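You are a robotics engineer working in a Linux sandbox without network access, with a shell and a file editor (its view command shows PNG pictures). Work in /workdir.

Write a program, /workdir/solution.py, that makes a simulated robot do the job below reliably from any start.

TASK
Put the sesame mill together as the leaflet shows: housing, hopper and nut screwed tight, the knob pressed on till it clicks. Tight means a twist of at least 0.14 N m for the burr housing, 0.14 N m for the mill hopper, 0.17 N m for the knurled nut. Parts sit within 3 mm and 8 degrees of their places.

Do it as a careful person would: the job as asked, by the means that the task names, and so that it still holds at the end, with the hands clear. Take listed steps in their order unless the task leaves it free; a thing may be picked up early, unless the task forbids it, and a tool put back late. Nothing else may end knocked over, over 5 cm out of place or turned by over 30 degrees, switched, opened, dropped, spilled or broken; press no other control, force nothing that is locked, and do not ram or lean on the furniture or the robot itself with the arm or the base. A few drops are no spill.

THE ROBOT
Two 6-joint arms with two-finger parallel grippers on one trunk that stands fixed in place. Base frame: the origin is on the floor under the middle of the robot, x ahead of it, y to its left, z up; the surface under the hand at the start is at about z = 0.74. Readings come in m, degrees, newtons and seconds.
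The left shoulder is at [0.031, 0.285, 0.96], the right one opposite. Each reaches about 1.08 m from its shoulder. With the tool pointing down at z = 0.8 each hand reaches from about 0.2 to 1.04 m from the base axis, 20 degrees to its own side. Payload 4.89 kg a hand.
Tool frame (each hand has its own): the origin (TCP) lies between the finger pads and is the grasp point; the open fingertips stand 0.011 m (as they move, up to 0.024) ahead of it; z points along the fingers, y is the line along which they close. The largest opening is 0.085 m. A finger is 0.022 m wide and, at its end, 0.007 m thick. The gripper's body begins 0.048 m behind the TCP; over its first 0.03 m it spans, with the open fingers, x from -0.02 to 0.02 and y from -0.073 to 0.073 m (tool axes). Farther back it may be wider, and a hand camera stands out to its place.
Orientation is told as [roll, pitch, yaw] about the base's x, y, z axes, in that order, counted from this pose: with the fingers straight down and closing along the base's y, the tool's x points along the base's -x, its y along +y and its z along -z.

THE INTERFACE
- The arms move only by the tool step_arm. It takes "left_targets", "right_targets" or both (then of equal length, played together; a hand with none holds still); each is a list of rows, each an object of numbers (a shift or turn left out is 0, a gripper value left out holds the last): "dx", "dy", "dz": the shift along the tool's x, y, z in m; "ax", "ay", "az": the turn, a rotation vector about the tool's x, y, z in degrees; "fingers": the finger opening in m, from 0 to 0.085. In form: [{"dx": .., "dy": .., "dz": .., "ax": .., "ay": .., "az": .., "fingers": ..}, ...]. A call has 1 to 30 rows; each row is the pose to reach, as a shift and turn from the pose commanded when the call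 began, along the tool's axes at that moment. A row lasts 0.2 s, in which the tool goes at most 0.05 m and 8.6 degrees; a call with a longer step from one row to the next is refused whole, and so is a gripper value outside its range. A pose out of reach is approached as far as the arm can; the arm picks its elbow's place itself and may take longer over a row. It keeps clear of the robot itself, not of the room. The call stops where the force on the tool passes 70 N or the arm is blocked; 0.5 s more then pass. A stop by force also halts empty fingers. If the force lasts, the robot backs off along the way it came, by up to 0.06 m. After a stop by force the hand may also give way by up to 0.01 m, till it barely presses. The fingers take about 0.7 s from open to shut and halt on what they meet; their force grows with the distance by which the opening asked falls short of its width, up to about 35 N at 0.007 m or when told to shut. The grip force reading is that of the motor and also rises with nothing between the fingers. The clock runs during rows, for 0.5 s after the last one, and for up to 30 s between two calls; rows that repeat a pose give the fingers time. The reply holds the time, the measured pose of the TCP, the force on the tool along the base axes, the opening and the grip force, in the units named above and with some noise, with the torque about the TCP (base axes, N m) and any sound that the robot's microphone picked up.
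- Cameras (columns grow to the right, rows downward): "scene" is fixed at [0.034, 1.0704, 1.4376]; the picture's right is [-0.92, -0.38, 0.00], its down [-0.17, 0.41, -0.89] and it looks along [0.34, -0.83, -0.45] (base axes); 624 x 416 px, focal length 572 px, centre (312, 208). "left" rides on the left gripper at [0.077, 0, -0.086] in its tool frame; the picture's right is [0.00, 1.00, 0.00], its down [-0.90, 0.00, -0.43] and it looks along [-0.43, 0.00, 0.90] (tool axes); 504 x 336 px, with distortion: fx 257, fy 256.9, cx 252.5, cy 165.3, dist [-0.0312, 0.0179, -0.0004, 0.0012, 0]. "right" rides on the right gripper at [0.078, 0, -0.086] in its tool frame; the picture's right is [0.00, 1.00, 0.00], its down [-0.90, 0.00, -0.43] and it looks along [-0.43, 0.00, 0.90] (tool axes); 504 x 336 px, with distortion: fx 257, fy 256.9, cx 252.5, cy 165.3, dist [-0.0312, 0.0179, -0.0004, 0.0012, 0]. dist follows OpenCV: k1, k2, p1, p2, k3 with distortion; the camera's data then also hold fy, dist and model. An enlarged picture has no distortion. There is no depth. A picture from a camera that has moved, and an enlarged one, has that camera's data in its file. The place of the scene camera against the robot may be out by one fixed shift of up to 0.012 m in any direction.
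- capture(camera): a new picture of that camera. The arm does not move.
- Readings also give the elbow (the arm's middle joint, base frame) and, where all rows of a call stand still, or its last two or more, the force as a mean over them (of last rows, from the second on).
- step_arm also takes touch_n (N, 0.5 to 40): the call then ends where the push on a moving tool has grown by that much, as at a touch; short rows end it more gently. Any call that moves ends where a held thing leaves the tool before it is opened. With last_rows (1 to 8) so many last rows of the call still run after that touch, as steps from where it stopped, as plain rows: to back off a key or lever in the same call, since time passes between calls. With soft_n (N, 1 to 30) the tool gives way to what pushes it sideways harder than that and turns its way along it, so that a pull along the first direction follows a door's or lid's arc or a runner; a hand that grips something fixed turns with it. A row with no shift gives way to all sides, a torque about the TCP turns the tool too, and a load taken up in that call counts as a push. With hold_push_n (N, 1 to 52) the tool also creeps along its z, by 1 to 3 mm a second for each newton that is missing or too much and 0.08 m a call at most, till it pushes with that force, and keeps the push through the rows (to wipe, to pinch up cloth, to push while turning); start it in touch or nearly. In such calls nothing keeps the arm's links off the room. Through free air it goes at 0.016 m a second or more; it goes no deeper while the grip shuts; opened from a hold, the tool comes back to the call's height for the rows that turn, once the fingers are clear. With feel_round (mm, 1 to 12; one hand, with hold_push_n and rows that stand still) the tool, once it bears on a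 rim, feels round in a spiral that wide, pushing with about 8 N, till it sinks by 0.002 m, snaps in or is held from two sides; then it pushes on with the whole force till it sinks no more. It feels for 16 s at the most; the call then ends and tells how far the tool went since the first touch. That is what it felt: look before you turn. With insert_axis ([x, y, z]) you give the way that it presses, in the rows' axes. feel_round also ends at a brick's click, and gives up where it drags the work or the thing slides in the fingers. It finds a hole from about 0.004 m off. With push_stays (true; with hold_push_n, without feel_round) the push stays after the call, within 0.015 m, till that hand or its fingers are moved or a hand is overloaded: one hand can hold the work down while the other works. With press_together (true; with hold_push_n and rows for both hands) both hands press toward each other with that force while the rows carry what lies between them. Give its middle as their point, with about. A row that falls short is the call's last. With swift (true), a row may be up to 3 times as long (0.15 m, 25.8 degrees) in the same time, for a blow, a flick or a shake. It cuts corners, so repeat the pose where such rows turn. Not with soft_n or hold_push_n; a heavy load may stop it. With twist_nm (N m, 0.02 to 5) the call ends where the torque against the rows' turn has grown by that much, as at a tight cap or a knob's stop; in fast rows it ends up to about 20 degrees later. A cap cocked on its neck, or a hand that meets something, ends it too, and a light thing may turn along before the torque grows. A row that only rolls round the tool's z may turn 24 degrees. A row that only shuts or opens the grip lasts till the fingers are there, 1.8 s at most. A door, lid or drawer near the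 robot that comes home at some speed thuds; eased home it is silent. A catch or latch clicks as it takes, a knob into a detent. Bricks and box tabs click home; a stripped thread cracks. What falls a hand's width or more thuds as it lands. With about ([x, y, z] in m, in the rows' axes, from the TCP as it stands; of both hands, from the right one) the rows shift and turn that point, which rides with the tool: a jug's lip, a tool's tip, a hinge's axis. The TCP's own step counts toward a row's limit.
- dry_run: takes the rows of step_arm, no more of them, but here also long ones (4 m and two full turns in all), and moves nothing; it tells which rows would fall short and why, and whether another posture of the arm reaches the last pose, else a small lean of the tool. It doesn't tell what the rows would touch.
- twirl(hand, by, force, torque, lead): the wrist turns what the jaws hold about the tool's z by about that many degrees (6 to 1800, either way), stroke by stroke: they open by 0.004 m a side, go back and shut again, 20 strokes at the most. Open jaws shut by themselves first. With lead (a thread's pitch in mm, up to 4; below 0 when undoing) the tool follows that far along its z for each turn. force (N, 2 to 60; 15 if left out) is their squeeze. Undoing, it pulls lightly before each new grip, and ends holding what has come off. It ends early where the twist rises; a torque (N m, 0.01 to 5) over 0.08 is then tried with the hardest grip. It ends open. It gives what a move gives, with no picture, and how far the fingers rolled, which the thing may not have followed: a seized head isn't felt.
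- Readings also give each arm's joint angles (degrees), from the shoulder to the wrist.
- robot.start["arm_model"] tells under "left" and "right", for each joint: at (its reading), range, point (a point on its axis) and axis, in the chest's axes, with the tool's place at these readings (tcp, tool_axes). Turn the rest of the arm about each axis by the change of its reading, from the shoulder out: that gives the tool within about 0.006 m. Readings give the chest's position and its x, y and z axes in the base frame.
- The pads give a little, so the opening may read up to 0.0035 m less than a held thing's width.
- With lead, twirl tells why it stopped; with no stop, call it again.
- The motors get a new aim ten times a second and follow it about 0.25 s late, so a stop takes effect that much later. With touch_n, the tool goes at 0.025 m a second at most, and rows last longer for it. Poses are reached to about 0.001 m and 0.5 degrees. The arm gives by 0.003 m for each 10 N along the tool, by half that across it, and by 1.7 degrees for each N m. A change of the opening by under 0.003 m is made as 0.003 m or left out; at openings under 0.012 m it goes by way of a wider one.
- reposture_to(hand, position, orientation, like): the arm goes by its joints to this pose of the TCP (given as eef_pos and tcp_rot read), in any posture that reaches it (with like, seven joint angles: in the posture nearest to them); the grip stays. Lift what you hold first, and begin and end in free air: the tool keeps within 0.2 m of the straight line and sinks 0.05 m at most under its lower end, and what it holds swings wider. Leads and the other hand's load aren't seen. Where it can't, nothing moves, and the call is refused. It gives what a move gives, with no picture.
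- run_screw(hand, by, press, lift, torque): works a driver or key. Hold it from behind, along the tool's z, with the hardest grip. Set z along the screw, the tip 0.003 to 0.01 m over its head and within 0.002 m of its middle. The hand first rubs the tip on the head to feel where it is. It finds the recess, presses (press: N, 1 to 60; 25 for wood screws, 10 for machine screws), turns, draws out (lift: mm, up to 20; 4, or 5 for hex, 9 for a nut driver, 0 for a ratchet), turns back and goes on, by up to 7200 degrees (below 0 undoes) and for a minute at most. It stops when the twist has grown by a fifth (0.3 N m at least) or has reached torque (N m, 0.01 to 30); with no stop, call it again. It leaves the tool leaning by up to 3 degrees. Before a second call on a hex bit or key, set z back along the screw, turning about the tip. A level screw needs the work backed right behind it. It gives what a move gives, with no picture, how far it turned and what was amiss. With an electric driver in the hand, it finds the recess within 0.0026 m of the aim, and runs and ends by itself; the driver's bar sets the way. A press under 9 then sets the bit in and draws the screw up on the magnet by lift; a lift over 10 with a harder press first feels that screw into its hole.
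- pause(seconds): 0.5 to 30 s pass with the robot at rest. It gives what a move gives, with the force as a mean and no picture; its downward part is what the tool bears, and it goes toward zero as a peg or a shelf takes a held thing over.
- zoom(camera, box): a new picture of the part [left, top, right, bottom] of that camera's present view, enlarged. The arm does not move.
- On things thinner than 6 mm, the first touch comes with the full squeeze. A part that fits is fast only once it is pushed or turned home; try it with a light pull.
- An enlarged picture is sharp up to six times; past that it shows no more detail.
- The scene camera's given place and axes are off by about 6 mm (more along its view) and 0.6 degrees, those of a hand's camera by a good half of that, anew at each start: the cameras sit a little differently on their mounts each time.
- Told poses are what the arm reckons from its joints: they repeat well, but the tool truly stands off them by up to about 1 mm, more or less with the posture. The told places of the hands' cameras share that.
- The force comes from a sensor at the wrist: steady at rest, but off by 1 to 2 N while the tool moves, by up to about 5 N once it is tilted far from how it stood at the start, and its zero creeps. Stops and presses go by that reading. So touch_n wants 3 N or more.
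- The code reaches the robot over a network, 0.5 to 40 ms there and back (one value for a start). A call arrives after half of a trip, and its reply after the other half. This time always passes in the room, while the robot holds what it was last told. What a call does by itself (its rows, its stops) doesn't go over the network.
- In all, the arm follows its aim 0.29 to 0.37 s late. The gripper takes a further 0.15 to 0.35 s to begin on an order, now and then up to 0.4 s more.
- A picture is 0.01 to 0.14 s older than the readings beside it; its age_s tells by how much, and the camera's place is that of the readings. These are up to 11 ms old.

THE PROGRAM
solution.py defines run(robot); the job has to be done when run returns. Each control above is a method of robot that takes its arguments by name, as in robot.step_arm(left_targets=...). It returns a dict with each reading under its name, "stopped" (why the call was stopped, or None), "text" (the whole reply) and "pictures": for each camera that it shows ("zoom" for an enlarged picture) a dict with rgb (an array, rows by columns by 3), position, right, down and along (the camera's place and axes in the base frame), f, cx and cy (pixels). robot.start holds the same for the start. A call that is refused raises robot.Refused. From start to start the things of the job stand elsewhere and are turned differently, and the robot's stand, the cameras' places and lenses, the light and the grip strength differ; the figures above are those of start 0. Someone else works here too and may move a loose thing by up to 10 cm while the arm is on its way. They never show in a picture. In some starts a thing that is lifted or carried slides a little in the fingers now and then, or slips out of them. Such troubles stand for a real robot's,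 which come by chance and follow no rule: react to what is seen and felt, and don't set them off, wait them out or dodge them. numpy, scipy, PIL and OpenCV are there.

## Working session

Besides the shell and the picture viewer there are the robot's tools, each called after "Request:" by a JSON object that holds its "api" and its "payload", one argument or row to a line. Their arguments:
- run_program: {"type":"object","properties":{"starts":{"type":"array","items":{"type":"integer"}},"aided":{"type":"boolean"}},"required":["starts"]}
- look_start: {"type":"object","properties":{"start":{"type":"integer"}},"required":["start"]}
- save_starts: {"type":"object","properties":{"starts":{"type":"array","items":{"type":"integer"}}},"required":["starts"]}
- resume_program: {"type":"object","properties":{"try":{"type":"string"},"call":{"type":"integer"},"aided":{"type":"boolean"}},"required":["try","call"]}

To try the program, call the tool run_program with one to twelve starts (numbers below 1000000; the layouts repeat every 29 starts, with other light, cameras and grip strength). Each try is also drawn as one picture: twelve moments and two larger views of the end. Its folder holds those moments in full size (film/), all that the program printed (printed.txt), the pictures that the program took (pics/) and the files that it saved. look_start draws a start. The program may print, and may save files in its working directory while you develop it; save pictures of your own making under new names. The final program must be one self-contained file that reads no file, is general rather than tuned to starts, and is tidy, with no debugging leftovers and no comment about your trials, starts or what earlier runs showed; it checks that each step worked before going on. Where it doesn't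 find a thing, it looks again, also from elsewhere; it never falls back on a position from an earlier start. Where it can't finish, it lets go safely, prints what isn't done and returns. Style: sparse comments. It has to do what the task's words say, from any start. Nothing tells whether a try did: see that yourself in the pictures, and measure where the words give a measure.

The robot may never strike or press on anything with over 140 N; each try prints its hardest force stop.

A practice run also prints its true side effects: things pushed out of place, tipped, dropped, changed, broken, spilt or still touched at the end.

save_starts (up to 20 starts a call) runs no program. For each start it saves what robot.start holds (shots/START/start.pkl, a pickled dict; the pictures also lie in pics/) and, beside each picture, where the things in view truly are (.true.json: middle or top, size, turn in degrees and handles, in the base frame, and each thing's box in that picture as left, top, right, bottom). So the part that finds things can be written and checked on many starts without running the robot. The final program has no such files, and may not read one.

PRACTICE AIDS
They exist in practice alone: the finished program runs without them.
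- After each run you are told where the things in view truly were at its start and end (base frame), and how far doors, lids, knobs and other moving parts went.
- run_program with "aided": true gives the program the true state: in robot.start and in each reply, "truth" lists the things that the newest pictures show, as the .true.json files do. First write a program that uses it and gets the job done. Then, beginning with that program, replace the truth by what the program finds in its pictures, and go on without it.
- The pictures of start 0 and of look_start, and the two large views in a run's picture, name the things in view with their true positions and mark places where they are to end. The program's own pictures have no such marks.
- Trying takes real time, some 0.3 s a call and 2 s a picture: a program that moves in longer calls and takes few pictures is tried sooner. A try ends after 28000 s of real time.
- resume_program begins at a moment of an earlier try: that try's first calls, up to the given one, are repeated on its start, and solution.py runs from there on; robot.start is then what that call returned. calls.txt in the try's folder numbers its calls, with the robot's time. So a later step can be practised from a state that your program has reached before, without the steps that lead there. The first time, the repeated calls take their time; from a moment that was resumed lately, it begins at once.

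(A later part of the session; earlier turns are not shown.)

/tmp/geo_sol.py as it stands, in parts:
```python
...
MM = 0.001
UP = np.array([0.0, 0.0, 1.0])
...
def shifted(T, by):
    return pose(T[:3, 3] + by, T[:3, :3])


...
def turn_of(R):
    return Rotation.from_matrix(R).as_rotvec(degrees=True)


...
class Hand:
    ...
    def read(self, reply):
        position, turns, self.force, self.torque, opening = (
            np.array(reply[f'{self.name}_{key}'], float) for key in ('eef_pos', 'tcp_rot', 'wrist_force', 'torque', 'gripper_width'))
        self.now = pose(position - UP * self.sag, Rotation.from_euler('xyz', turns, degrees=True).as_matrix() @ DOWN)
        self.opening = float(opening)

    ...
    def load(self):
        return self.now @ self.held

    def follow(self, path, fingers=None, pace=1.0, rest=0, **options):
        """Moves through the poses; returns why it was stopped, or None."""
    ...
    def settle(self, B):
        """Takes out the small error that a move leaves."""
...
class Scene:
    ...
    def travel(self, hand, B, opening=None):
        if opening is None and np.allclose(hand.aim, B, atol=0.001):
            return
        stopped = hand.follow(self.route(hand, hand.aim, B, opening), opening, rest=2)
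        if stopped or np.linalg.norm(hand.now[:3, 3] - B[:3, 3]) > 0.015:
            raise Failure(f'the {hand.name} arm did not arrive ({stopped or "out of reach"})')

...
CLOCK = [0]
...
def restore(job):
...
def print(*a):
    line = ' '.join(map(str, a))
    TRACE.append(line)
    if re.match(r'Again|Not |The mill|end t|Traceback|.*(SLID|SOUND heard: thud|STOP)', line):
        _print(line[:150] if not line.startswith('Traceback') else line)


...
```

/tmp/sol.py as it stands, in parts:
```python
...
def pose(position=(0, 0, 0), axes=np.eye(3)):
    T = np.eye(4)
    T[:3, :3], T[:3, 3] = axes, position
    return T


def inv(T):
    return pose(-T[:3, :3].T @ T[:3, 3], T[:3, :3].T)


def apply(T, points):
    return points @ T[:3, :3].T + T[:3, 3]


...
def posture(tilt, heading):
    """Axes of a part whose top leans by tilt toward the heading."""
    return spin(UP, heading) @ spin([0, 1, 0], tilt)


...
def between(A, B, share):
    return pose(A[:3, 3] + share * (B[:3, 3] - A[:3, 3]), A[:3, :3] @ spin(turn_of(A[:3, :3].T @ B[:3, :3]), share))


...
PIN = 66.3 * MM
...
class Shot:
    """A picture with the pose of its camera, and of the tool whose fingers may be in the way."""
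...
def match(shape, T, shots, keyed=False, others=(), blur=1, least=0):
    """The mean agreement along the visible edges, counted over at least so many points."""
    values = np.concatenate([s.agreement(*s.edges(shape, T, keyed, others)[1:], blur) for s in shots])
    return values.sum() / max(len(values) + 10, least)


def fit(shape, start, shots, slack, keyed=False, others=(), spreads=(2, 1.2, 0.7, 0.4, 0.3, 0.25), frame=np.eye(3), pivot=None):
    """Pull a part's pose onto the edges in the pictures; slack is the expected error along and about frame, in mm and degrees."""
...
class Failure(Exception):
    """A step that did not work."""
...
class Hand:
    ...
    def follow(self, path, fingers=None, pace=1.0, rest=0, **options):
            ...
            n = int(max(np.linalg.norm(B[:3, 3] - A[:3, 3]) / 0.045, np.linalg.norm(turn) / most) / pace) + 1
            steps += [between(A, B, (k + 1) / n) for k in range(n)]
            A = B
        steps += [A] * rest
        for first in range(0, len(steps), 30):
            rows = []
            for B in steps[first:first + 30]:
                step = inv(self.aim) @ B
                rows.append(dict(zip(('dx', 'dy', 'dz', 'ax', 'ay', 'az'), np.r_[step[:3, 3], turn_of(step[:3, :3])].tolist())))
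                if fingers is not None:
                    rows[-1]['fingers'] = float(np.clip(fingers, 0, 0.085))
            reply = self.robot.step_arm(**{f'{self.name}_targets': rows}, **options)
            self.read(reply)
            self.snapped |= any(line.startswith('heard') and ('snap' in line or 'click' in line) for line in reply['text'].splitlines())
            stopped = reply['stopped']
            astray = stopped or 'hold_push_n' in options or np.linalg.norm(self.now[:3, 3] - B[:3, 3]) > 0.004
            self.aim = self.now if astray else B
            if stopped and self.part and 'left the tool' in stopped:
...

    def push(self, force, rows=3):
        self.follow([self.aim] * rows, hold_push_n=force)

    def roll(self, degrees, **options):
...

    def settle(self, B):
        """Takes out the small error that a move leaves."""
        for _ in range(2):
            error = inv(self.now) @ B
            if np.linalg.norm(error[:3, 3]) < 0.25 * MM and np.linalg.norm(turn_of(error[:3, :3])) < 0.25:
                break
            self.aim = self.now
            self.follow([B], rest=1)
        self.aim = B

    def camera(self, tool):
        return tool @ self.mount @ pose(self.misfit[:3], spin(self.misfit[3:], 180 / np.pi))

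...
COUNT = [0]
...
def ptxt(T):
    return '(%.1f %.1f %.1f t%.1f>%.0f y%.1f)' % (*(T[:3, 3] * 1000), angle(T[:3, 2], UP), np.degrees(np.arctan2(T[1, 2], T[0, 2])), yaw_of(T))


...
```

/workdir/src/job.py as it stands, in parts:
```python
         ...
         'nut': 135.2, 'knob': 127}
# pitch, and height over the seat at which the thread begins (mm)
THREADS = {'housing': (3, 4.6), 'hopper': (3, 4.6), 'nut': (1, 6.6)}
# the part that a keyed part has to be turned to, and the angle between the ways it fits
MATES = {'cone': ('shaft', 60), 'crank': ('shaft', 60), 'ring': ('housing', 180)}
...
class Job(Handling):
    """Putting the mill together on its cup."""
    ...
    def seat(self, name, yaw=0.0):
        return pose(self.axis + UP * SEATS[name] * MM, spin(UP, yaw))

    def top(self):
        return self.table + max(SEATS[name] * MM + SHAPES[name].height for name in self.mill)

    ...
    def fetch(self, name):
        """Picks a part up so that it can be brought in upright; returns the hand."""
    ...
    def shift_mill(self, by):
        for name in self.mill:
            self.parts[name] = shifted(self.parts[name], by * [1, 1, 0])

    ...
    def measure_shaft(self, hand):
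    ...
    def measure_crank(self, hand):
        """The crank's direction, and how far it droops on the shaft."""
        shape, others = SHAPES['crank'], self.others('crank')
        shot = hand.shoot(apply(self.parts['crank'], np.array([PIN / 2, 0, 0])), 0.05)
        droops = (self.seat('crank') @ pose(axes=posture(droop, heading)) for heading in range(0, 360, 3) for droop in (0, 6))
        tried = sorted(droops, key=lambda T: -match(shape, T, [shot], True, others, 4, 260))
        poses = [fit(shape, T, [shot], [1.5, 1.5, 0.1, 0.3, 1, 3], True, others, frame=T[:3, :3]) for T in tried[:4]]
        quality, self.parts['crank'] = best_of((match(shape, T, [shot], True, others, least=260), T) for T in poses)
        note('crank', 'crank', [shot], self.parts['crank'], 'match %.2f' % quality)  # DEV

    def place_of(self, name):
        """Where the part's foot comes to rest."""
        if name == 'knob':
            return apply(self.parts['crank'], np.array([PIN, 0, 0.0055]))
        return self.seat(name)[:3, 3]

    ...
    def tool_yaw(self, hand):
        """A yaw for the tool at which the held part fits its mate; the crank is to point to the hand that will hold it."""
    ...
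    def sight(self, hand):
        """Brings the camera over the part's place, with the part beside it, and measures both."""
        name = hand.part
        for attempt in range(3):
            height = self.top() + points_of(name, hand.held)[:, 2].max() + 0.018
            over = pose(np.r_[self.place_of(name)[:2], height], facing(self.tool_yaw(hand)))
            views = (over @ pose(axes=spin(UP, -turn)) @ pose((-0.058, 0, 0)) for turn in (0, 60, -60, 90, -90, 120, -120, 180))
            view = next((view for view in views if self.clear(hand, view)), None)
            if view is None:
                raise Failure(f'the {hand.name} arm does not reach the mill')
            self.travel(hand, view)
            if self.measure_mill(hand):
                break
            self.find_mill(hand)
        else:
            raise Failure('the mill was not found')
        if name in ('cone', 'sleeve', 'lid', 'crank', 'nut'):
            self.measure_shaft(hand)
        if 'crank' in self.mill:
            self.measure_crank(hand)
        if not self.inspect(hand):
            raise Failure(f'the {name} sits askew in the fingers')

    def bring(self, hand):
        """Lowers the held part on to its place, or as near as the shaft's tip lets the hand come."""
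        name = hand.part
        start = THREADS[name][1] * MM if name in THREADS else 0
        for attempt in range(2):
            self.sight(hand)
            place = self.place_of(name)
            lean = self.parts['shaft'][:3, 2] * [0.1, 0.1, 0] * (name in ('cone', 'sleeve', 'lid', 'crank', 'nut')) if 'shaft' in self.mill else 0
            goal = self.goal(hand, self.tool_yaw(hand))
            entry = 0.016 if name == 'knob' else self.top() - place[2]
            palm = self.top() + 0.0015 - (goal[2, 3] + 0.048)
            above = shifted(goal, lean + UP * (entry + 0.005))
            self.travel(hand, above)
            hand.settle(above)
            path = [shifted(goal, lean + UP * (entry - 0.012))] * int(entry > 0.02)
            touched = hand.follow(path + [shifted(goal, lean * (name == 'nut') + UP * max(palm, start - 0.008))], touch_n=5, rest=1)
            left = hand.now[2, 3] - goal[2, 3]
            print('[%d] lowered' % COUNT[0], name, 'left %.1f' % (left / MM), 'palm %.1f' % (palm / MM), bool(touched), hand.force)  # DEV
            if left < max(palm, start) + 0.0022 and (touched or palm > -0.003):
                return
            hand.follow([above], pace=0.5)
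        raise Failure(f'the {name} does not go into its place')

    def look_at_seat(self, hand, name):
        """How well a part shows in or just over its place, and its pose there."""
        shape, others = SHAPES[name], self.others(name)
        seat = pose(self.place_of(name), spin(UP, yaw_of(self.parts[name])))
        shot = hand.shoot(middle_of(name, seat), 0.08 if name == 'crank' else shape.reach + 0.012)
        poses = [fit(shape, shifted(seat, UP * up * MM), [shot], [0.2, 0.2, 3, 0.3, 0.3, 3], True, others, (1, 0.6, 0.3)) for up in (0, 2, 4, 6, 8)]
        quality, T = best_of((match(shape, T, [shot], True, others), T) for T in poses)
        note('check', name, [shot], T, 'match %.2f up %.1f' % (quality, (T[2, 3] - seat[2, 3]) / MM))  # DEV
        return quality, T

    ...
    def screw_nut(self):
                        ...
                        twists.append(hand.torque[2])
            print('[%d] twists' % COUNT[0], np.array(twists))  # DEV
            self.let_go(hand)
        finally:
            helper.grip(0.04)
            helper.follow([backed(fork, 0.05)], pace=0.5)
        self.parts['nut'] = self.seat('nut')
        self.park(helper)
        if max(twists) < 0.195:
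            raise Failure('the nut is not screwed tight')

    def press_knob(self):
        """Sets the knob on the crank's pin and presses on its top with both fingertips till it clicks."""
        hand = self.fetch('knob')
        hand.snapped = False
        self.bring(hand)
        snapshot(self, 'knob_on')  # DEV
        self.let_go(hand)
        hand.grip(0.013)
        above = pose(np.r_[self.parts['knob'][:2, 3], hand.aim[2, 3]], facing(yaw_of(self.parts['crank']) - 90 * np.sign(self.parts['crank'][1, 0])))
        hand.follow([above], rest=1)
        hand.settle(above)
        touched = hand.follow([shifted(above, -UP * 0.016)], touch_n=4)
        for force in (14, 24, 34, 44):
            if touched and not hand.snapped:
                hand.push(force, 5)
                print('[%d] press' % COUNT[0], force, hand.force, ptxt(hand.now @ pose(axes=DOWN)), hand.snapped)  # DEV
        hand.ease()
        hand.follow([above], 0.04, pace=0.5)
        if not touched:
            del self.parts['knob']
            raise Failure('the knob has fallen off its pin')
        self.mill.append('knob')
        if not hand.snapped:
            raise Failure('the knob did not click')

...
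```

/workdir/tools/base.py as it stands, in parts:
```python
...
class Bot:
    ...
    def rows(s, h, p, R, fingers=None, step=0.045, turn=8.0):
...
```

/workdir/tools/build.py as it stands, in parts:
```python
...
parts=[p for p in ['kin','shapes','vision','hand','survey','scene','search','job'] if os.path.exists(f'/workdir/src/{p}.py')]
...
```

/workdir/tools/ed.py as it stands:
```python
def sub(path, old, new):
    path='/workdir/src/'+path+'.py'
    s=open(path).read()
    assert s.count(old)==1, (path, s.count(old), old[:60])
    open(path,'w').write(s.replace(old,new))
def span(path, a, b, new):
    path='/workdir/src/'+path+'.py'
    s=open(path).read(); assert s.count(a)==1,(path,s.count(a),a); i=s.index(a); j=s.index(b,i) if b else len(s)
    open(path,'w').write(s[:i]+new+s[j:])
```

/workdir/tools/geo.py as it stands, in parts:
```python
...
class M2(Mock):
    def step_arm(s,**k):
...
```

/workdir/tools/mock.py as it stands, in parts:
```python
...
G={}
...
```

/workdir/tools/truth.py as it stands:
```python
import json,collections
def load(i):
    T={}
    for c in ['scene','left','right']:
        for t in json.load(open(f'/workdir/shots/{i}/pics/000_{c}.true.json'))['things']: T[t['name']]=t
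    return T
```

View /tmp/m.png

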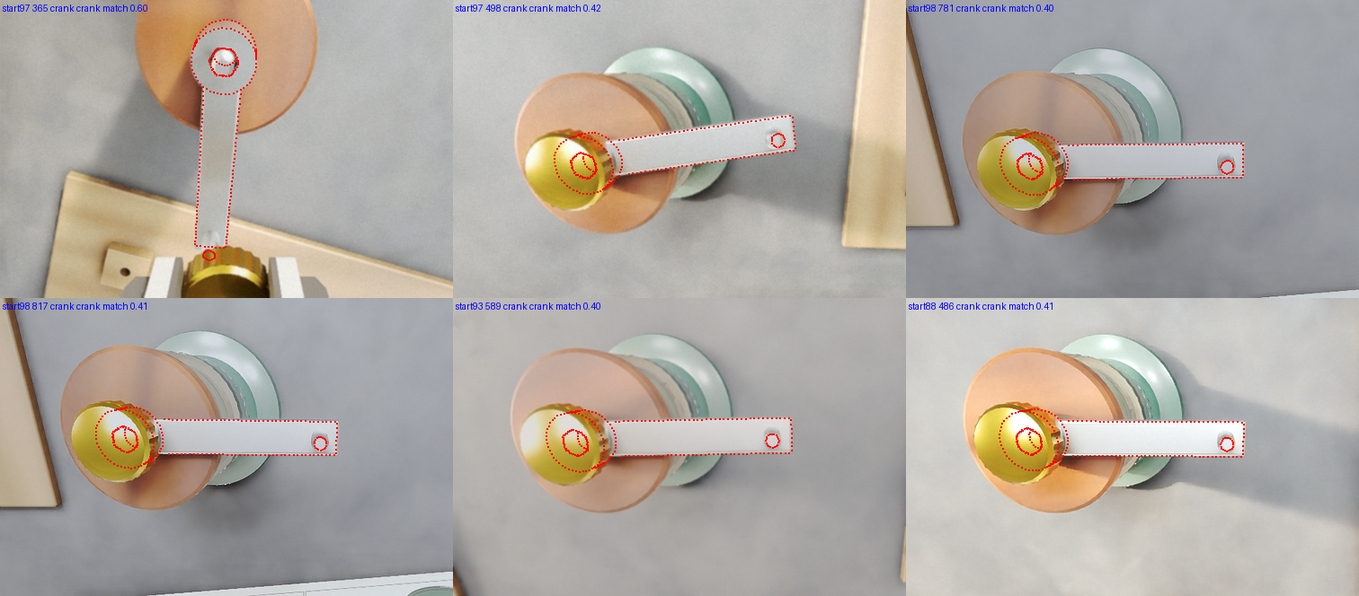

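```bash
cd /workdir && for s in 93 94 107; do echo == $s; awk '/nut_on/{f=1} /pre_knob/{f=0} f' runs/043_start$s/trace.txt | grep stroke | sed -e 's/.*\] \[/[/' | tr '\n' ' '; echo; awk '/housing_on/{f=1} /pre_shaft/{f=0} f' runs/043_start$s/trace.txt | grep stroke | cut -c1-120; done; grep -l twirl exp/*.py; ls exp; grep -n "twirl" exp/*.py | head
```

```text
== 93
[-0.12 -0.12  0.04] 0.024 [-0.12 -0.12  0.02] 0.0236 [-0.16 -0.1   0.03] 0.024 [-0.21 -0.16  0.04] 0.024 [-0.02 -0.02  0.04] 0.0236 [-0.2  -0.15  0.04] 0.024 [-0.15 -0.09  0.04] 0.0236 [-0.13 -0.03  0.04] 0.0236 [-0.19 -0.04  0.03] 0.024 [-0.21 -0.09  0.01] 0.0236 [-0.19 -0.11  0.01] 0.0236 [-0.12  0.01  0.03] 0.024 [-0.16  0.01  0.01] 0.0236 [-0.16 -0.01  0.04] 0.024 [-0.22 -0.01  0.06] 0.024 [-0.16 -0.09  0.11] 0.0236 [-0.09  0.   -0.08] 0.0236 
[118] stroke 219 False foot 2.1 [-3.   1.8 10.4] [ 0.03 -0.13  0.04] 0.0576
[124] stroke 439 False foot 0.3 [-2.4  2.1 10.7] [ 0.01 -0.06  0.03] 0.058
[132] stroke 543 True foot -5.9 [-1.5  1.5 15.6] [ 0.06 -0.05  0.29] 0.0576
== 94
[-0.08 -0.2   0.03] 0.024 [-0.02 -0.19  0.02] 0.0235 [ 0.04 -0.1   0.03] 0.024 [-0.05 -0.21  0.02] 0.0235 [-0.02 -0.11  0.02] 0.024 [-0.04 -0.16  0.02] 0.024 [-0.04 -0.06  0.01] 0.0235 [-0.01 -0.1   0.02] 0.024 [ 0.02 -0.08  0.02] 0.024 [-0.07 -0.11  0.01] 0.0235 [ 0.07 -0.05  0.02] 0.024 [ 0.01 -0.08  0.02] 0.0235 [-0.02 -0.12  0.01] 0.0235 [ 0.04 -0.06  0.03] 0.024 [-0.02 -0.17  0.03] 0.0235 [ 0.07 -0.1   0.09] 0.024 [ 0.14 -0.01  0.07] 0.0235 [ 0.04 -0.12 -0.17] 0.024 
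[124] stroke 220 False foot 2.9 [-1.4  1.3  9.3] [0.04 0.11 0.02] 0.0576
[130] stroke 439 False foot -0.3 [-1.   4.1  8.8] [0.02 0.   0.03] 0.0581
[138] stroke 544 True foot -5.8 [-0.7  1.4 14.9] [-0.18  0.    0.31] 0.0576
== 107
[-0.01 -0.08  0.01] 0.0237 [-0.04 -0.14  0.  ] 0.0239 [ 0.03 -0.07 -0.01] 0.0237 [-0.11  0.01  0.01] 0.0237 [-0.07 -0.16  0.01] 0.0239 [-0.22 -0.17  0.01] 0.0237 [-0.01 -0.08  0.02] 0.0239 [-0.14 -0.12  0.02] 0.0239 [-0.06 -0.23  0.  ] 0.0237 [ 0.01 -0.06  0.  ] 0.0239 [-0.01 -0.08  0.02] 0.0239 [ 0.   -0.1   0.01] 0.0237 [-0.11 -0.05  0.02] 0.0239 [ 0.02 -0.06  0.01] 0.0237 [-0.05 -0.06  0.03] 0.0237 [-0.02 -0.16  0.1 ] 0.0239 [ 0.13  0.01 -0.06] 0.0239 
[123] stroke 220 False foot 2.9 [-0.5  2.9  9.4] [0.13 0.13 0.02] 0.058
[129] stroke 440 False foot 0.6 [-0.3 -2.9  7.8] [0.13 0.2  0.04] 0.0577
[137] stroke 537 True foot -5.7 [-1.6  0.5 14.5] [0.15 0.08 0.31] 0.0577
exp/e1.py
a1.py
common.py
d1.py
e1.py
e10.py
e11.py
e12.py
e13.py
e2.py
e3.py
e4.py
e5.py
e6.py
e7.py
e8.py
e9.py
f1.py
f2.py
n1.py
n2.py
u1.py
u2.py
exp/e1.py:44:    L.call('twirl', hand='left', by=360, force=15, torque=0.25, lead=3)
exp/e1.py:45:    show(L, 'twirl')
```

```bash
cd /workdir && sed -n 240,258p src/job.py; cat > exp/r1.py <<'EOF'
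def main(robot):
    job = Job(robot)
    restore(job)
    hand = job.fetch('ring')
    name = 'ring'
    for trial in range(6):
        job.sight(hand)
        place = job.place_of(name)
        goal = job.goal(hand, job.tool_yaw(hand))
        entry = job.top() - place[2]
        palm = job.top() + 0.0015 - (goal[2, 3] + 0.048)
        above = shifted(goal, UP * (entry + 0.005))
        err = lambda: '%s' % np.r_[(hand.load[:3, 3] - place) / MM, turn_of(hand.now[:3, :3] @ goal[:3, :3].T)].round(2)
        job.travel(hand, above)
        print('Not: arrived', err())
        hand.settle(above)
        print('Not: settled', err())
        near = shifted(goal, UP * 0.019)
        hand.follow([near], touch_n=5, rest=1)
        print('Not: near', err())
        if trial % 2:
            hand.settle(near)
            print('Not: near settled', err())
        touched = hand.follow([shifted(goal, UP * 0.0105)], touch_n=5, rest=1)
        print('Not: END', err(), bool(touched), hand.force)
        hand.follow([above], pace=0.5)
EOF
python tools/build.py --exp exp/r1.py --state runs/043_start93/state_pre_ring.pkl
```

```text
    def top(self):
        return self.table + max(SEATS[name] * MM + SHAPES[name].height for name in self.mill)

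    def others(self, name):
        return [(SHAPES[other], self.parts[other]) for other in self.mill if other != name]

    def fetch(self, name):
        """Picks a part up so that it can be brought in upright; returns the hand."""
        for _ in range(5):
            self.find([name])
            if name not in self.parts:
                raise Failure(f'the {name} was not found')
            side = -self.parts['crank'][1, 0] if name == 'nut' and not lies(self.parts[name]) else self.parts[name][1, 3]
            hand = self.left if side > 0 else self.right
            self.park(self.other(hand))
            loose = name == 'cup' or not self.over_place(name, self.parts[name])
            if loose:
                self.locate(hand, name)
                if name in STANDS and name not in self.origins:
```

Request:
{"api": "resume_program", "payload": {
  "try": "043_start93",
  "call": 178
}}

```text
start 93: the program ran to its end; ended at 435 s after 70 calls; force stops 0; side effects: sm ring is still touched; picture: runs/044_start93/film.png
truly, at the start (base frame, m): mill cup middle [0.469, -0.079, 0.763], turned 168.0 degrees; mill shaft middle [0.527, 0.126, 0.803], turned -89.0 degrees; cone burr middle [0.484, 0.21, 0.762], turned -25.0 degrees; ring burr middle [0.312, 0.187, 0.761], turned 21.0 degrees; spacer sleeve middle [0.578, 0.368, 0.762], turned -18.0 degrees; hopper lid middle [0.566, -0.19, 0.748], turned -72.0 degrees; mill crank middle [0.554, -0.332, 0.768], turned -86.0 degrees; burr housing middle [0.449, 0.095, 0.764], turned 20.0 degrees; mill hopper middle [0.336, -0.175, 0.765], turned 60.0 degrees; knurled nut middle [0.423, -0.378, 0.757], turned 3.0 degrees; crank knob middle [0.582, -0.113, 0.752], turned -126.0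 degrees; burr board middle [0.435, 0.204, 0.752], turned -89.0 degrees; mill leaflet middle [0.777, -0.02, 0.873], turned -80.0 degrees; crank board middle [0.467, -0.377, 0.749], turned -86.0 degrees
truly, at the end (base frame, m): mill cup middle [0.469, -0.08, 0.763], turned 167.0 degrees; mill shaft middle [0.469, -0.08, 0.833], turned -91.0 degrees; cone burr middle [0.468, -0.08, 0.806], turned -31.0 degrees; ring burr middle [0.469, -0.08, 0.904], turned -57.0 degrees; spacer sleeve middle [0.578, 0.368, 0.762], turned -18.0 degrees; hopper lid middle [0.566, -0.19, 0.748], turned -72.0 degrees; mill crank middle [0.554, -0.332, 0.768], turned -86.0 degrees; burr housing middle [0.469, -0.08, 0.793], turned -56.0 degrees; mill hopper middle [0.336, -0.175, 0.765], turned 60.0 degrees; knurled nut middle [0.423, -0.378, 0.757], turned 3.0 degrees; crank knob middle [0.582, -0.113, 0.752], turned -126.0 degrees; mill leaflet middle [0.777, -0.02, 0.873], turned -80.0 degrees; burr board middle [0.435, 0.204, 0.752], turned -89.0 degrees; crank board middle [0.467, -0.377, 0.749], turned -86.0 degrees; napkin middle [0.562, -0.794, 0.763], its own corners [[0.57, -0.81, 0.74], [0.653, -0.778, 0.741], [0.503, -0.775, 0.793], [0.468, -0.75, 0.741]], 15% lying open
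end t=435 calls=248
```

```bash
cd /workdir; cut -c1-170 runs/044_start93/trace.txt
```

```text
[182] locate ring (311.1 187.5 750.2 t0.0>163 y-158.3) match 0.75 0.72 free (311.2 187.5 750.1 t0.1>160 y120.0)
[189] gripped ring 0.0408 merit 16.4 (311.7 187.8 790.3 t0.1>142 y6.8)
[192] mill housing (468.9 -79.8 778.9 t0.1>102 y-55.8) match 0.71
[193] held ring (488.2 -133.7 905.4 t0.4>113 y124.9) kept match 0.61 (-0.7 -0.2 -40.1 t0.1>-45 y-165.1) -> (-0.7 0.3 -40.3 t0.2>-172 y-164.4) kept 0.61
Not: arrived [ 0.14 -0.   99.01 -0.15  0.34  0.2 ]
Not: settled [ 0.18 -0.16 99.61 -0.09  0.15  0.1 ]
Not: near [-0.32  0.24 19.31 -0.09  0.15  0.1 ]
Not: END [-0.16  0.46 11.41 -0.05  0.05  0.1 ] False [0.6 1.4 1. ]
[201] mill housing (468.9 -79.7 778.9 t0.0>100 y-55.8) match 0.72
[202] held ring (487.8 -134.0 906.0 t0.5>101 y124.3) kept match 0.61 (-0.7 0.3 -40.3 t0.2>-172 y-164.4) -> (-0.7 0.3 -40.3 t0.3>-178 y-164.3) kept 0.61
Not: arrived [-0.1  -0.12 99.31  0.02  0.1   0.15]
Not: settled [-0.1  -0.12 99.31  0.02  0.1   0.15]
Not: near [-0.3  -0.02 19.41  0.02  0.1   0.15]
Not: near settled [-0.3  -0.02 19.31  0.02  0.1   0.15]
Not: END [ 0.35  0.22 10.11 -0.08 -0.25 -0.25] False [-0.1  0.7  0.4]
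[210] mill housing (468.8 -79.8 778.9 t0.1>102 y-55.8) match 0.71
[211] held ring (487.3 -133.8 905.4 t0.3>149 y123.9) kept match 0.60 (-0.7 0.3 -40.3 t0.3>-178 y-164.3) -> (-0.7 0.3 -40.3 t0.3>177 y-164.3) kept 0.60
Not: arrived [ 0.26 -0.45 98.9  -0.09 -0.23 -0.28]
Not: settled [ 0.01 -0.59 99.1   0.    0.12  0.12]
Not: near [-0.79 -0.39 18.7   0.    0.12  0.12]
Not: END [-0.42  0.28 14.2   0.1   0.15  0.12] True [ 0.1  0.5 -0.5]
[219] mill housing (468.6 -79.8 778.9 t0.1>96 y-55.8) match 0.71
[220] held ring (487.7 -133.8 906.1 t0.3>165 y124.3) kept match 0.61 (-0.7 0.3 -40.3 t0.3>177 y-164.3) -> (-0.7 0.3 -40.3 t0.3>172 y-164.3) kept 0.61
Not: arrived [ 0.13 -0.42 99.79 -0.07 -0.3   0.2 ]
Not: settled [ 0.38  0.7  99.29 -0.04 -0.08  0.1 ]
Not: near [ 0.16  0.77 18.8   0.06 -0.05  0.1 ]
Not: near settled [-0.02 -0.2  19.29 -0.04 -0.08  0.1 ]
Not: END [-0.14 -0.03 14.6   0.06 -0.05  0.1 ] True [0.1 0.4 0. ]
[230] mill housing (468.5 -79.9 778.9 t0.1>104 y-55.8) match 0.71
[231] held ring (486.9 -134.2 906.2 t0.1>169 y124.1) kept match 0.60 (-0.7 0.3 -40.3 t0.3>172 y-164.3) -> (-0.7 0.3 -40.3 t0.3>168 y-164.4) kept 0.60
Not: arrived [-0.3  -0.23 99.49 -0.04 -0.06  0.03]
Not: settled [ 1.    0.37 99.49 -0.04 -0.06  0.03]
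Not: near [ 0.58  0.84 18.89  0.06 -0.03  0.03]
Not: END [ 0.6   0.57 10.69 -0.04 -0.06  0.03] False [-0.6  0.2  0.2]
[239] mill housing (468.9 -80.1 778.9 t0.0>98 y-55.8) match 0.71
[240] held ring (487.9 -133.7 904.8 t0.1>168 y124.1) kept match 0.59 (-0.7 0.3 -40.3 t0.3>168 y-164.4) -> (-0.7 0.3 -40.3 t0.3>168 y-164.4) kept 0.59
Not: arrived [ 1.07  0.6  98.78 -0.04 -0.06  0.  ]
Not: settled [ 0.47 -0.5  99.58 -0.04 -0.06  0.  ]
Not: near [-0.52 -0.   18.89  0.25  0.35  0.  ]
Not: near settled [ 0.27  0.3  19.08 -0.04 -0.06  0.  ]
Not: END [ 0.27  0.2  10.78 -0.04 -0.06  0.  ] False [0.  0.2 0.4]
end t=435 calls=248
```

```bash
cd /workdir && cat > exp/r2.py <<'EOF'
def main(robot):
    job = Job(robot)
    restore(job)
    hand = job.fetch('ring')
    name = 'ring'
    for trial, off in enumerate([(-0.5, -0.5), (-0.6, -0.3), (-0.3, -0.8), (1.4, 1.0), (-0.8, -0.8), (1.5, 0.0)]):
        job.sight(hand)
        place = job.place_of(name)
        goal = shifted(job.goal(hand, job.tool_yaw(hand)), np.r_[off, 0] * MM)
        entry = job.top() - place[2]
        palm = job.top() + 0.0015 - (goal[2, 3] + 0.048)
        above = shifted(goal, UP * (entry + 0.005))
        err = lambda: '%s' % np.r_[(hand.load[:3, 3] - place) / MM, turn_of(hand.now[:3, :3] @ goal[:3, :3].T)].round(2)
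        job.travel(hand, above)
        hand.follow([shifted(goal, UP * 0.03)], rest=1)
        touched = hand.follow([shifted(goal, UP * palm)], touch_n=5, rest=1)
        print('Not: first', trial, 'palm %.1f' % (palm / MM), err(), bool(touched), hand.force)
        if touched and trial % 2 == 0:
            t = CLOCK[0]
            reply = hand.robot.step_arm(**{hand.name + '_targets': [{}] * 3}, hold_push_n=8, feel_round=2)
            hand.read(reply)
            hand.aim = hand.now
            print('Not: feel', err(), hand.force, CLOCK[0] - t, reply['stopped'])
            print(' | '.join(l for l in reply['text'].splitlines() if not l.startswith(('left_', 'right_', 'chest'))))
        elif touched:
            for force in (8, 11, 11):
                hand.follow([shifted(goal, UP * 0.018)], pace=0.5)
                touched = hand.follow([shifted(goal, UP * palm)], touch_n=force, rest=1)
                print('Not: peck', force, err(), bool(touched), hand.force)
                if not touched:
                    break
        hand.follow([above], pace=0.5)
EOF
python tools/build.py --exp exp/r2.py --state runs/043_start93/state_pre_ring.pkl
```

```text
(no output)
```

Request:
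{"api": "resume_program", "payload": {
  "try": "043_start93",
  "call": 178
}}

```text
start 93: the program ran to its end; ended at 451 s after 75 calls; force stops 0; side effects: sm ring is still touched; picture: runs/045_start93/film.png
truly, at the start (base frame, m): mill cup middle [0.469, -0.079, 0.763], turned 168.0 degrees; mill shaft middle [0.527, 0.126, 0.803], turned -89.0 degrees; cone burr middle [0.484, 0.21, 0.762], turned -25.0 degrees; ring burr middle [0.312, 0.187, 0.761], turned 21.0 degrees; spacer sleeve middle [0.578, 0.368, 0.762], turned -18.0 degrees; hopper lid middle [0.566, -0.19, 0.748], turned -72.0 degrees; mill crank middle [0.554, -0.332, 0.768], turned -86.0 degrees; burr housing middle [0.449, 0.095, 0.764], turned 20.0 degrees; mill hopper middle [0.336, -0.175, 0.765], turned 60.0 degrees; knurled nut middle [0.423, -0.378, 0.757], turned 3.0 degrees; crank knob middle [0.582, -0.113, 0.752], turned -126.0 degrees; burr board middle [0.435, 0.204, 0.752], turned -89.0 degrees; mill leaflet middle [0.777, -0.02, 0.873], turned -80.0 degrees; crank board middle [0.467, -0.377, 0.749], turned -86.0 degrees
truly, at the end (base frame, m): mill cup middle [0.466, -0.09, 0.763], turned 160.0 degrees; mill shaft middle [0.466, -0.09, 0.833], turned -95.0 degrees; cone burr middle [0.466, -0.09, 0.806], turned -35.0 degrees; ring burr middle [0.467, -0.091, 0.903], turned -63.0 degrees; spacer sleeve middle [0.578, 0.368, 0.762], turned -18.0 degrees; hopper lid middle [0.566, -0.19, 0.748], turned -72.0 degrees; mill crank middle [0.554, -0.332, 0.768], turned -86.0 degrees; burr housing middle [0.466, -0.09, 0.793], turned -63.0 degrees; mill hopper middle [0.336, -0.175, 0.765], turned 60.0 degrees; knurled nut middle [0.423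, -0.378, 0.757], turned 3.0 degrees; crank knob middle [0.582, -0.113, 0.752], turned -126.0 degrees; mill leaflet middle [0.777, -0.02, 0.873], turned -80.0 degrees; crank board middle [0.467, -0.377, 0.749], turned -86.0 degrees; burr board middle [0.435, 0.204, 0.752], turned -89.0 degrees; napkin middle [0.562, -0.794, 0.763], its own corners [[0.57, -0.81, 0.74], [0.653, -0.778, 0.741], [0.503, -0.775, 0.793], [0.468, -0.75, 0.741]], 15% lying open
[214] held ring (483.5 -138.5 907.3 t3.9>66 y120.2) SLID match 0.61 (0.4 0.3 -40.5 t0.4>162 y-164.5) -> (0.9 -0.8 -38.9 t4.0>136 y-165.7) kept 0.28
[218] STOP 0.0408 0.0852 stopped in row 3 (left hand): it sank and bears again, or is held from two sides; the commanded pose is now the measured one
[222] held ring (485.4 -138.1 907.8 t4.7>69 y120.0) SLID match 0.28 (0.9 -0.8 -38.9 t4.0>136 y-165.7) -> (1.6 -0.4 -37.6 t4.7>143 y-166.8) kept 0.15
[239] STOP 0.0408 0.0852 stopped in row 3 (left hand): it sank and bears again, or is held from two sides; the commanded pose is now the measured one
end t=450 calls=253
```

```bash
cd /workdir; cut -c1-420 runs/045_start93/trace.txt
```

```text
[182] locate ring (311.2 187.4 750.5 t0.0>-140 y-157.9) match 0.73 0.71 free (311.3 187.5 750.4 t0.2>-127 y-120.2)
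[189] gripped ring 0.0408 merit 16.4 (310.8 187.1 790.3 t0.1>52 y7.1)
[192] mill housing (468.9 -79.7 778.9 t0.0>105 y-55.8) match 0.73
[193] held ring (488.3 -135.1 902.8 t0.5>52 y124.5) kept match 0.62 (0.5 0.3 -39.8 t0.1>-135 y-165.0) -> (0.4 0.3 -40.5 t0.4>164 y-164.6) kept 0.58
Not: first 0 palm 7.3 [-0.35  0.01 14.31  0.26  0.11 -0.09] True [-0.7  1.3 -0.4]
Not: feel [ 0.4  -0.74  4.61  0.48 -0.24 -0.8 ] [0.9 4.3 7.7] 17.799999999999955 None
t: 369.9 | left joints allow a turn about the tool's z of: [140.0, -200.0] | the left tool went since the first touch: [-0.0002, -0.0011, 0.0001]
[200] mill housing (468.4 -81.4 778.9 t0.0>98 y-58.8) match 0.73
[201] held ring (488.3 -135.8 902.8 t0.8>65 y125.0) kept match 0.63 (0.4 0.3 -40.5 t0.4>164 y-164.6) -> (0.4 0.3 -40.5 t0.4>162 y-164.5) kept 0.63
Not: first 1 palm 7.3 [-1.42 -1.05 15.51 -0.06  0.22  0.88] True [ 0.   0.3 -0.1]
Not: peck 8 [-1.32 -1.06 15.01 -0.06  0.22 -0.32] True [-0.6  0.3  0.6]
Not: peck 11 [-0.57  0.26 13.21 -0.18  0.29  0.18] True [0.1 0.2 0. ]
Not: peck 11 [-1.14 -0.76 13.61 -0.21  0.39  0.18] True [-0.6  0.7  1.3]
[213] mill housing (468.4 -81.1 778.9 t0.0>99 y-58.8) match 0.73
[214] held ring (483.5 -138.5 907.3 t3.9>66 y120.2) SLID match 0.61 (0.4 0.3 -40.5 t0.4>162 y-164.5) -> (0.9 -0.8 -38.9 t4.0>136 y-165.7) kept 0.28
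Not: first 2 palm 8.9 [ 0.4  -1.48 16.21 -0.07  0.02  0.15] True [-0.6  0.4  0. ]
[218] STOP 0.0408 0.0852 stopped in row 3 (left hand): it sank and bears again, or is held from two sides; the commanded pose is now the measured one
Not: feel [-2.57 -1.69  6.91  0.05 -0.05  0.44] [ 0.9 -0.2  2.1] 6.399999999999977 stopped in row 3 (left hand): it sank and bears again, or is held from two sides; the commanded pose is now the measured one
t: 402.5 | left joints allow a turn about the tool's z of: [140.0, -200.0] | the left tool went since the first touch: [-0.0027, -0.0008, -0.0078] | stopped in row 3 (left hand): it sank and bears again, or is held from two sides; the commanded pose is now the measured one
[221] mill housing (466.1 -85.9 778.9 t0.0>-33 y-61.3) match 0.74
[222] held ring (485.4 -138.1 907.8 t4.7>69 y120.0) SLID match 0.28 (0.9 -0.8 -38.9 t4.0>136 y-165.7) -> (1.6 -0.4 -37.6 t4.7>143 y-166.8) kept 0.15
Not: first 3 palm 10.2 [ 0.96  1.12 15.02  0.09 -0.28 -0.13] True [0.1 0.4 0.6]
Not: peck 8 [ 0.79  0.32 14.51  0.25  0.29 -0.1 ] True [-1.5 -0.5  1.1]
Not: peck 11 [ 0.6   0.9  13.32  0.07 -0.18 -0.12] True [-1.5  0.1  1.8]
Not: peck 11 [ 0.91  0.64 13.62 -0.03 -0.21 -0.12] False [-4.1  0.5  7. ]
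[234] mill housing (466.5 -85.9 778.9 t0.1>88 y-61.2) match 0.73
[235] held ring (482.4 -144.1 907.3 t5.1>72 y117.3) kept match 0.30 (1.6 -0.4 -37.6 t4.7>143 y-166.8) -> (1.9 -0.4 -36.8 t5.1>146 y-168.2) kept 0.26
Not: first 4 palm 10.9 [ 0.57 -0.12 14.66  0.08 -0.26 -0.  ] True [1.6 1.7 1.5]
[239] STOP 0.0408 0.0852 stopped in row 3 (left hand): it sank and bears again, or is held from two sides; the commanded pose is now the measured one
Not: feel [-1.04 -1.22  8.34 -0.38  0.22 -0.06] [-0.6 -0.2  1.9] 4.699999999999989 stopped in row 3 (left hand): it sank and bears again, or is held from two sides; the commanded pose is now the measured one
t: 432.5 | left joints allow a turn about the tool's z of: [140.0, -200.0] | the left tool went since the first touch: [-0.0016, -0.0007, -0.0059] | stopped in row 3 (left hand): it sank and bears again, or is held from two sides; the commanded pose is now the measured one
[242] mill housing (465.8 -89.8 778.9 t0.0>66 y-62.6) match 0.73
[243] held ring (483.1 -143.1 907.4 t5.0>74 y118.1) kept match 0.29 (1.9 -0.4 -36.8 t5.1>146 y-168.2) -> (1.9 -0.3 -36.8 t5.0>146 y-168.8) kept 0.29
Not: first 5 palm 11.0 [ 1.26  0.08 15.27 -0.2   0.1  -0.16] True [-1.2 -0.5  0.1]
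Not: peck 8 [ 0.62  0.3  14.37 -0.17  0.   -0.17] True [-0.7  0.7  1. ]
Not: peck 11 [ 0.92 -0.1  14.47 -0.17  0.   -0.17] True [-0.3  0.   0.9]
Not: peck 11 [ 1.12 -0.   14.37 -0.17  0.   -0.17] False [-3.2  3.   8.7]
end t=450 calls=253
```

```bash
cd /workdir && cat > /tmp/e.py <<'EOF'
exec(open('/workdir/tools/ed.py').read())
span('hand', "    def settle(self, B):", "    def camera(self", '''    def settle(self, B):
        """Takes out most of the small error that a move leaves."""
        error = inv(self.now) @ B
        if np.linalg.norm(error[:3, 3]) > 0.3 * MM or np.linalg.norm(turn_of(error[:3, :3])) > 0.3:
            self.aim = between(B, self.now, 0.75)
            self.follow([B], rest=1)
        self.aim = B

''')
sub('hand', """                rows.append(dict(zip(('dx', 'dy', 'dz', 'ax', 'ay', 'az'), np.r_[step[:3, 3], turn_of(step[:3, :3])].tolist())))
""", """                values = np.r_[step[:3, 3], turn_of(step[:3, :3])].round(7)
                rows.append(dict(zip(('dx', 'dy', 'dz', 'ax', 'ay', 'az'), values.tolist())))
""")
sub('hand', """    def push(self, force, rows=3):
        self.follow([self.aim] * rows, hold_push_n=force)
""", """    def push(self, force, rows=3, **options):
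        self.follow([self.aim] * rows, hold_push_n=force, **options)
""")
sub('job', """        droops = (self.seat('crank') @ pose(axes=posture(droop, heading)) for heading in range(0, 360, 3) for droop in (0, 6))
        tried = sorted(droops, key=lambda T: -match(shape, T, [shot], True, others, 4, 260))
        poses = [fit(shape, T, [shot], [1.5, 1.5, 0.1, 0.3, 1, 3], True, others, frame=T[:3, :3]) for T in tried[:4]]
""", """        droops, play = ((1.2,), 0.1) if 'nut' in self.mill else ((0, 6), 1)
        tried = [self.seat('crank') @ pose(axes=posture(droop, heading)) for heading in range(0, 360, 3) for droop in droops]
        tried.sort(key=lambda T: -match(shape, T, [shot], True, others, 4, 260))
        poses = [fit(shape, T, [shot], [1.5, 1.5, 0.1, 0.3 * play, play, 3], True, others, frame=T[:3, :3]) for T in tried[:4]]
""")
sub('job', '''"""The crank's direction, and how far it droops on the shaft."""''', '''"""The crank's direction, and how far it droops on the shaft till the nut holds it."""''')
sub('job', """# the part that a keyed""", """# how far over its place a part may seem to stop and still have entered (mm)
MARGINS = {'housing': 2.2, 'hopper': 2.2, 'nut': 2.6, 'shaft': 7, 'knob': 8}
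# the part that a keyed""")
span('job', "    def bring(self, hand):", "    def look_at_seat(", '''    def work_in(self, hand, goal):
        """Eases the ring off the housing's rim into its bore; the mill may slide a little."""
        hand.push(6)
        if hand.now[2, 3] > goal[2, 3] + 0.011:
            hand.push(8, feel_round=2)
        print('[%d] worked in' % COUNT[0], ((hand.now[:3, 3] - goal[:3, 3]) / MM).round(1), hand.force)  # DEV
        self.shift_mill(hand.now[:3, 3] - goal[:3, 3])

    def bring(self, hand):
        """Lowers the held part on to its place, or as near as the shaft's tip lets the hand come."""
        name = hand.part
        start = THREADS[name][1] * MM if name in THREADS else 0
        for attempt in range(3):
            self.sight(hand)
            goal = self.goal(hand, self.tool_yaw(hand))
            lean = self.parts['shaft'][:3, 2] * [0.1, 0.1, 0] if name in ON_SHAFT else 0
            entry = 0.016 if name == 'knob' else self.top() - self.place_of(name)[2]
            palm = self.top() + 0.0015 - (goal[2, 3] + 0.048)
            above = shifted(goal, lean + UP * (entry + 0.005))
            self.travel(hand, above)
            hand.settle(above)
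            path = [shifted(goal, lean + UP * (entry - 0.012))] * int(entry > 0.02)
            path.append(shifted(goal, lean * (name == 'nut') + UP * max(palm, start - 0.008)))
            hand.snapped = False
            touched = hand.follow(path, touch_n=5, rest=1)
            print('[%d] lowered' % COUNT[0], name, 'left %.1f' % ((hand.now[2, 3] - goal[2, 3]) / MM), 'palm %.1f' % (palm / MM), bool(touched), hand.force, ((hand.now[:2, 3] - path[-1][:2, 3]) / MM).round(1))  # DEV
            if name == 'ring' and touched and 0.012 < hand.now[2, 3] - goal[2, 3] < 0.018:
                self.work_in(hand, goal)
            entered = hand.now[2, 3] - goal[2, 3] < max(palm, start) + MARGINS.get(name, 3.5) * MM
            if entered and (touched or palm > -0.003) or name == 'knob' and hand.snapped:
                return
            hand.follow([shifted(hand.aim, UP * (above[2, 3] - hand.aim[2, 3]))], pace=0.5)
        raise Failure(f'the {name} does not go into its place')

''')
sub('job', """        if name in ('cone', 'sleeve', 'lid', 'crank', 'nut'):
            self.measure_shaft(hand)""", """        if name in ON_SHAFT:
            self.measure_shaft(hand)""")
sub('job', """# pitch, and height over""", """ON_SHAFT = 'cone', 'sleeve', 'lid', 'crank', 'nut'
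# pitch, and height over""")
sub('job', """        hand = self.fetch('knob')
        hand.snapped = False
""", """        hand = self.fetch('knob')
""")
sub('job', "if max(twists) < 0.195:", "if max(twists) < 0.185:")
EOF
python /tmp/e.py; sed -n 232,246p src/job.py; cat > /tmp/mc.py <<'EOF'
import sys, pickle, glob, os
sys.argv=['x']; os.environ['SOL']='/tmp/sol.py'
exec(open('/workdir/tools/mock.py').read().split("class Mock")[0])
def mk(d):
    s=Shot.__new__(Shot); s.__dict__.update(d); s.cache={}; return s
G['note']=lambda *a,**k:None
for d in sorted(glob.glob('/workdir/runs/043_*')):
    st=pickle.load(open(d+'/state_pre_knob.pkl','rb'))
    log=pickle.load(open(d+'/log.pkl','rb'))
    for k,(n,tag,name,shots,T,text) in enumerate(log):
        if tag=='crank' and n>st['count']:
            job=Job.__new__(Job); job.__dict__.update(pickle.loads(pickle.dumps(st['job'])))
            job.shift_mill(log[k-1][4][:3,3]-job.parts['lid'][:3,3])
            class H: shoot=staticmethod(lambda *a:mk(shots[0]))
            job.measure_crank(H)
            P=lambda T:(apply(T,np.array([PIN,0,0.0055]))/MM).round(1)
            print(d[-8:],n,ptxt(T),P(T),'->',ptxt(job.parts['crank']),P(job.parts['crank']))
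EOF
python tools/build.py --out /tmp/sol.py && python /tmp/mc.py
```

```text
    def __init__(self, robot):
        super().__init__(robot)
        self.mill = ['cup']

    @property
    def axis(self):
        return self.parts['cup'][:3, 3]

    def seat(self, name, yaw=0.0):
        return pose(self.axis + UP * SEATS[name] * MM, spin(UP, yaw))

    def top(self):
        return self.table + max(SEATS[name] * MM + SHAPES[name].height for name in self.mill)

    def others(self, name):
start101 453 (608.5 -30.2 863.4 t0.1>-55 y88.3) [610.4  36.1 868.9] -> (608.5 -30.4 863.4 t1.2>90 y88.1) [610.6  36.  867.5]
start107 480 (629.1 -13.4 863.6 t1.3>92 y89.3) [629.9  53.  867.5] -> (629.1 -13.3 863.6 t1.2>93 y89.3) [629.9  53.1 867.7]
_start88 486 (512.3 24.1 864.2 t3.0>92 y89.3) [513.1  90.5 866.3] -> (512.3 24.4 864.2 t1.2>90 y89.5) [512.9  90.8 868.3]
_start88 495 (512.4 24.3 864.2 t0.5>88 y89.4) [513.1  90.6 869.1] -> (512.5 24.7 864.2 t1.2>87 y89.4) [513.2  91.1 868.3]
_start90 468 (598.6 -69.6 863.8 t2.2>93 y92.4) [595.8  -3.2 866.7] -> (598.6 -69.4 863.8 t1.2>96 y92.6) [595.6  -3.1 867.9]
_start93 589 (468.3 -79.0 864.1 t0.5>102 y91.1) [467.1 -12.7 869. ] -> (468.3 -79.2 864.1 t1.2>90 y91.0) [467.2 -12.8 868.2]
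_start94 554 (512.4 -61.7 864.0 t0.6>88 y88.3) [514.4   4.6 868.9] -> (512.4 -61.8 864.1 t1.2>84 y88.2) [514.6   4.5 868.2]
_start97 498 (696.5 38.0 863.7 t4.0>101 y97.2) [688.2 104.  864.6] -> (696.7 37.8 863.9 t1.2>99 y97.7) [687.7 103.6 868. ]
_start97 507 (697.2 37.9 863.7 t3.9>101 y97.5) [688.5 103.9 864.7] -> (697.3 37.6 863.9 t1.2>96 y97.9) [688.2 103.4 868. ]
_start97 534 (696.9 37.8 863.7 t4.1>101 y96.5) [689.3 103.9 864.5] -> (697.0 37.6 863.8 t1.2>96 y97.1) [688.8 103.5 868. ]
_start97 543 (696.9 37.8 863.7 t4.1>98 y95.7) [690.3 104.  864.4] -> (697.1 37.7 863.8 t1.2>93 y96.2) [689.9 103.7 868. ]
_start98 781 (607.3 -56.0 863.2 t3.3>87 y89.9) [607.4  10.5 864.9] -> (607.4 -55.8 863.2 t1.2>87 y90.2) [607.1  10.6 867.3]
_start98 790 (607.3 -56.1 863.3 t3.0>87 y89.4) [608.   10.4 865.3] -> (607.3 -56.3 863.3 t1.2>93 y89.6) [607.7  10.1 867.4]
_start98 817 (607.4 -56.7 863.3 t4.0>87 y89.0) [608.6   9.9 864.2] -> (607.4 -56.2 863.3 t1.2>90 y89.2) [608.3  10.2 867.3]
_start98 826 (607.5 -56.2 863.3 t3.5>88 y88.5) [609.2  10.3 864.7] -> (607.4 -56.0 863.3 t1.2>87 y88.7) [608.9  10.4 867.3]
_start98 874 (607.6 -56.4 863.3 t4.2>87 y87.6) [610.4  10.1 863.9] -> (607.6 -55.9 863.3 t1.2>84 y87.9) [610.   10.4 867.3]
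_start98 883 (607.4 -56.1 863.3 t3.9>89 y86.9) [611.   10.3 864.2] -> (607.4 -55.6 863.2 t1.2>84 y87.3) [610.6  10.7 867.3]
```

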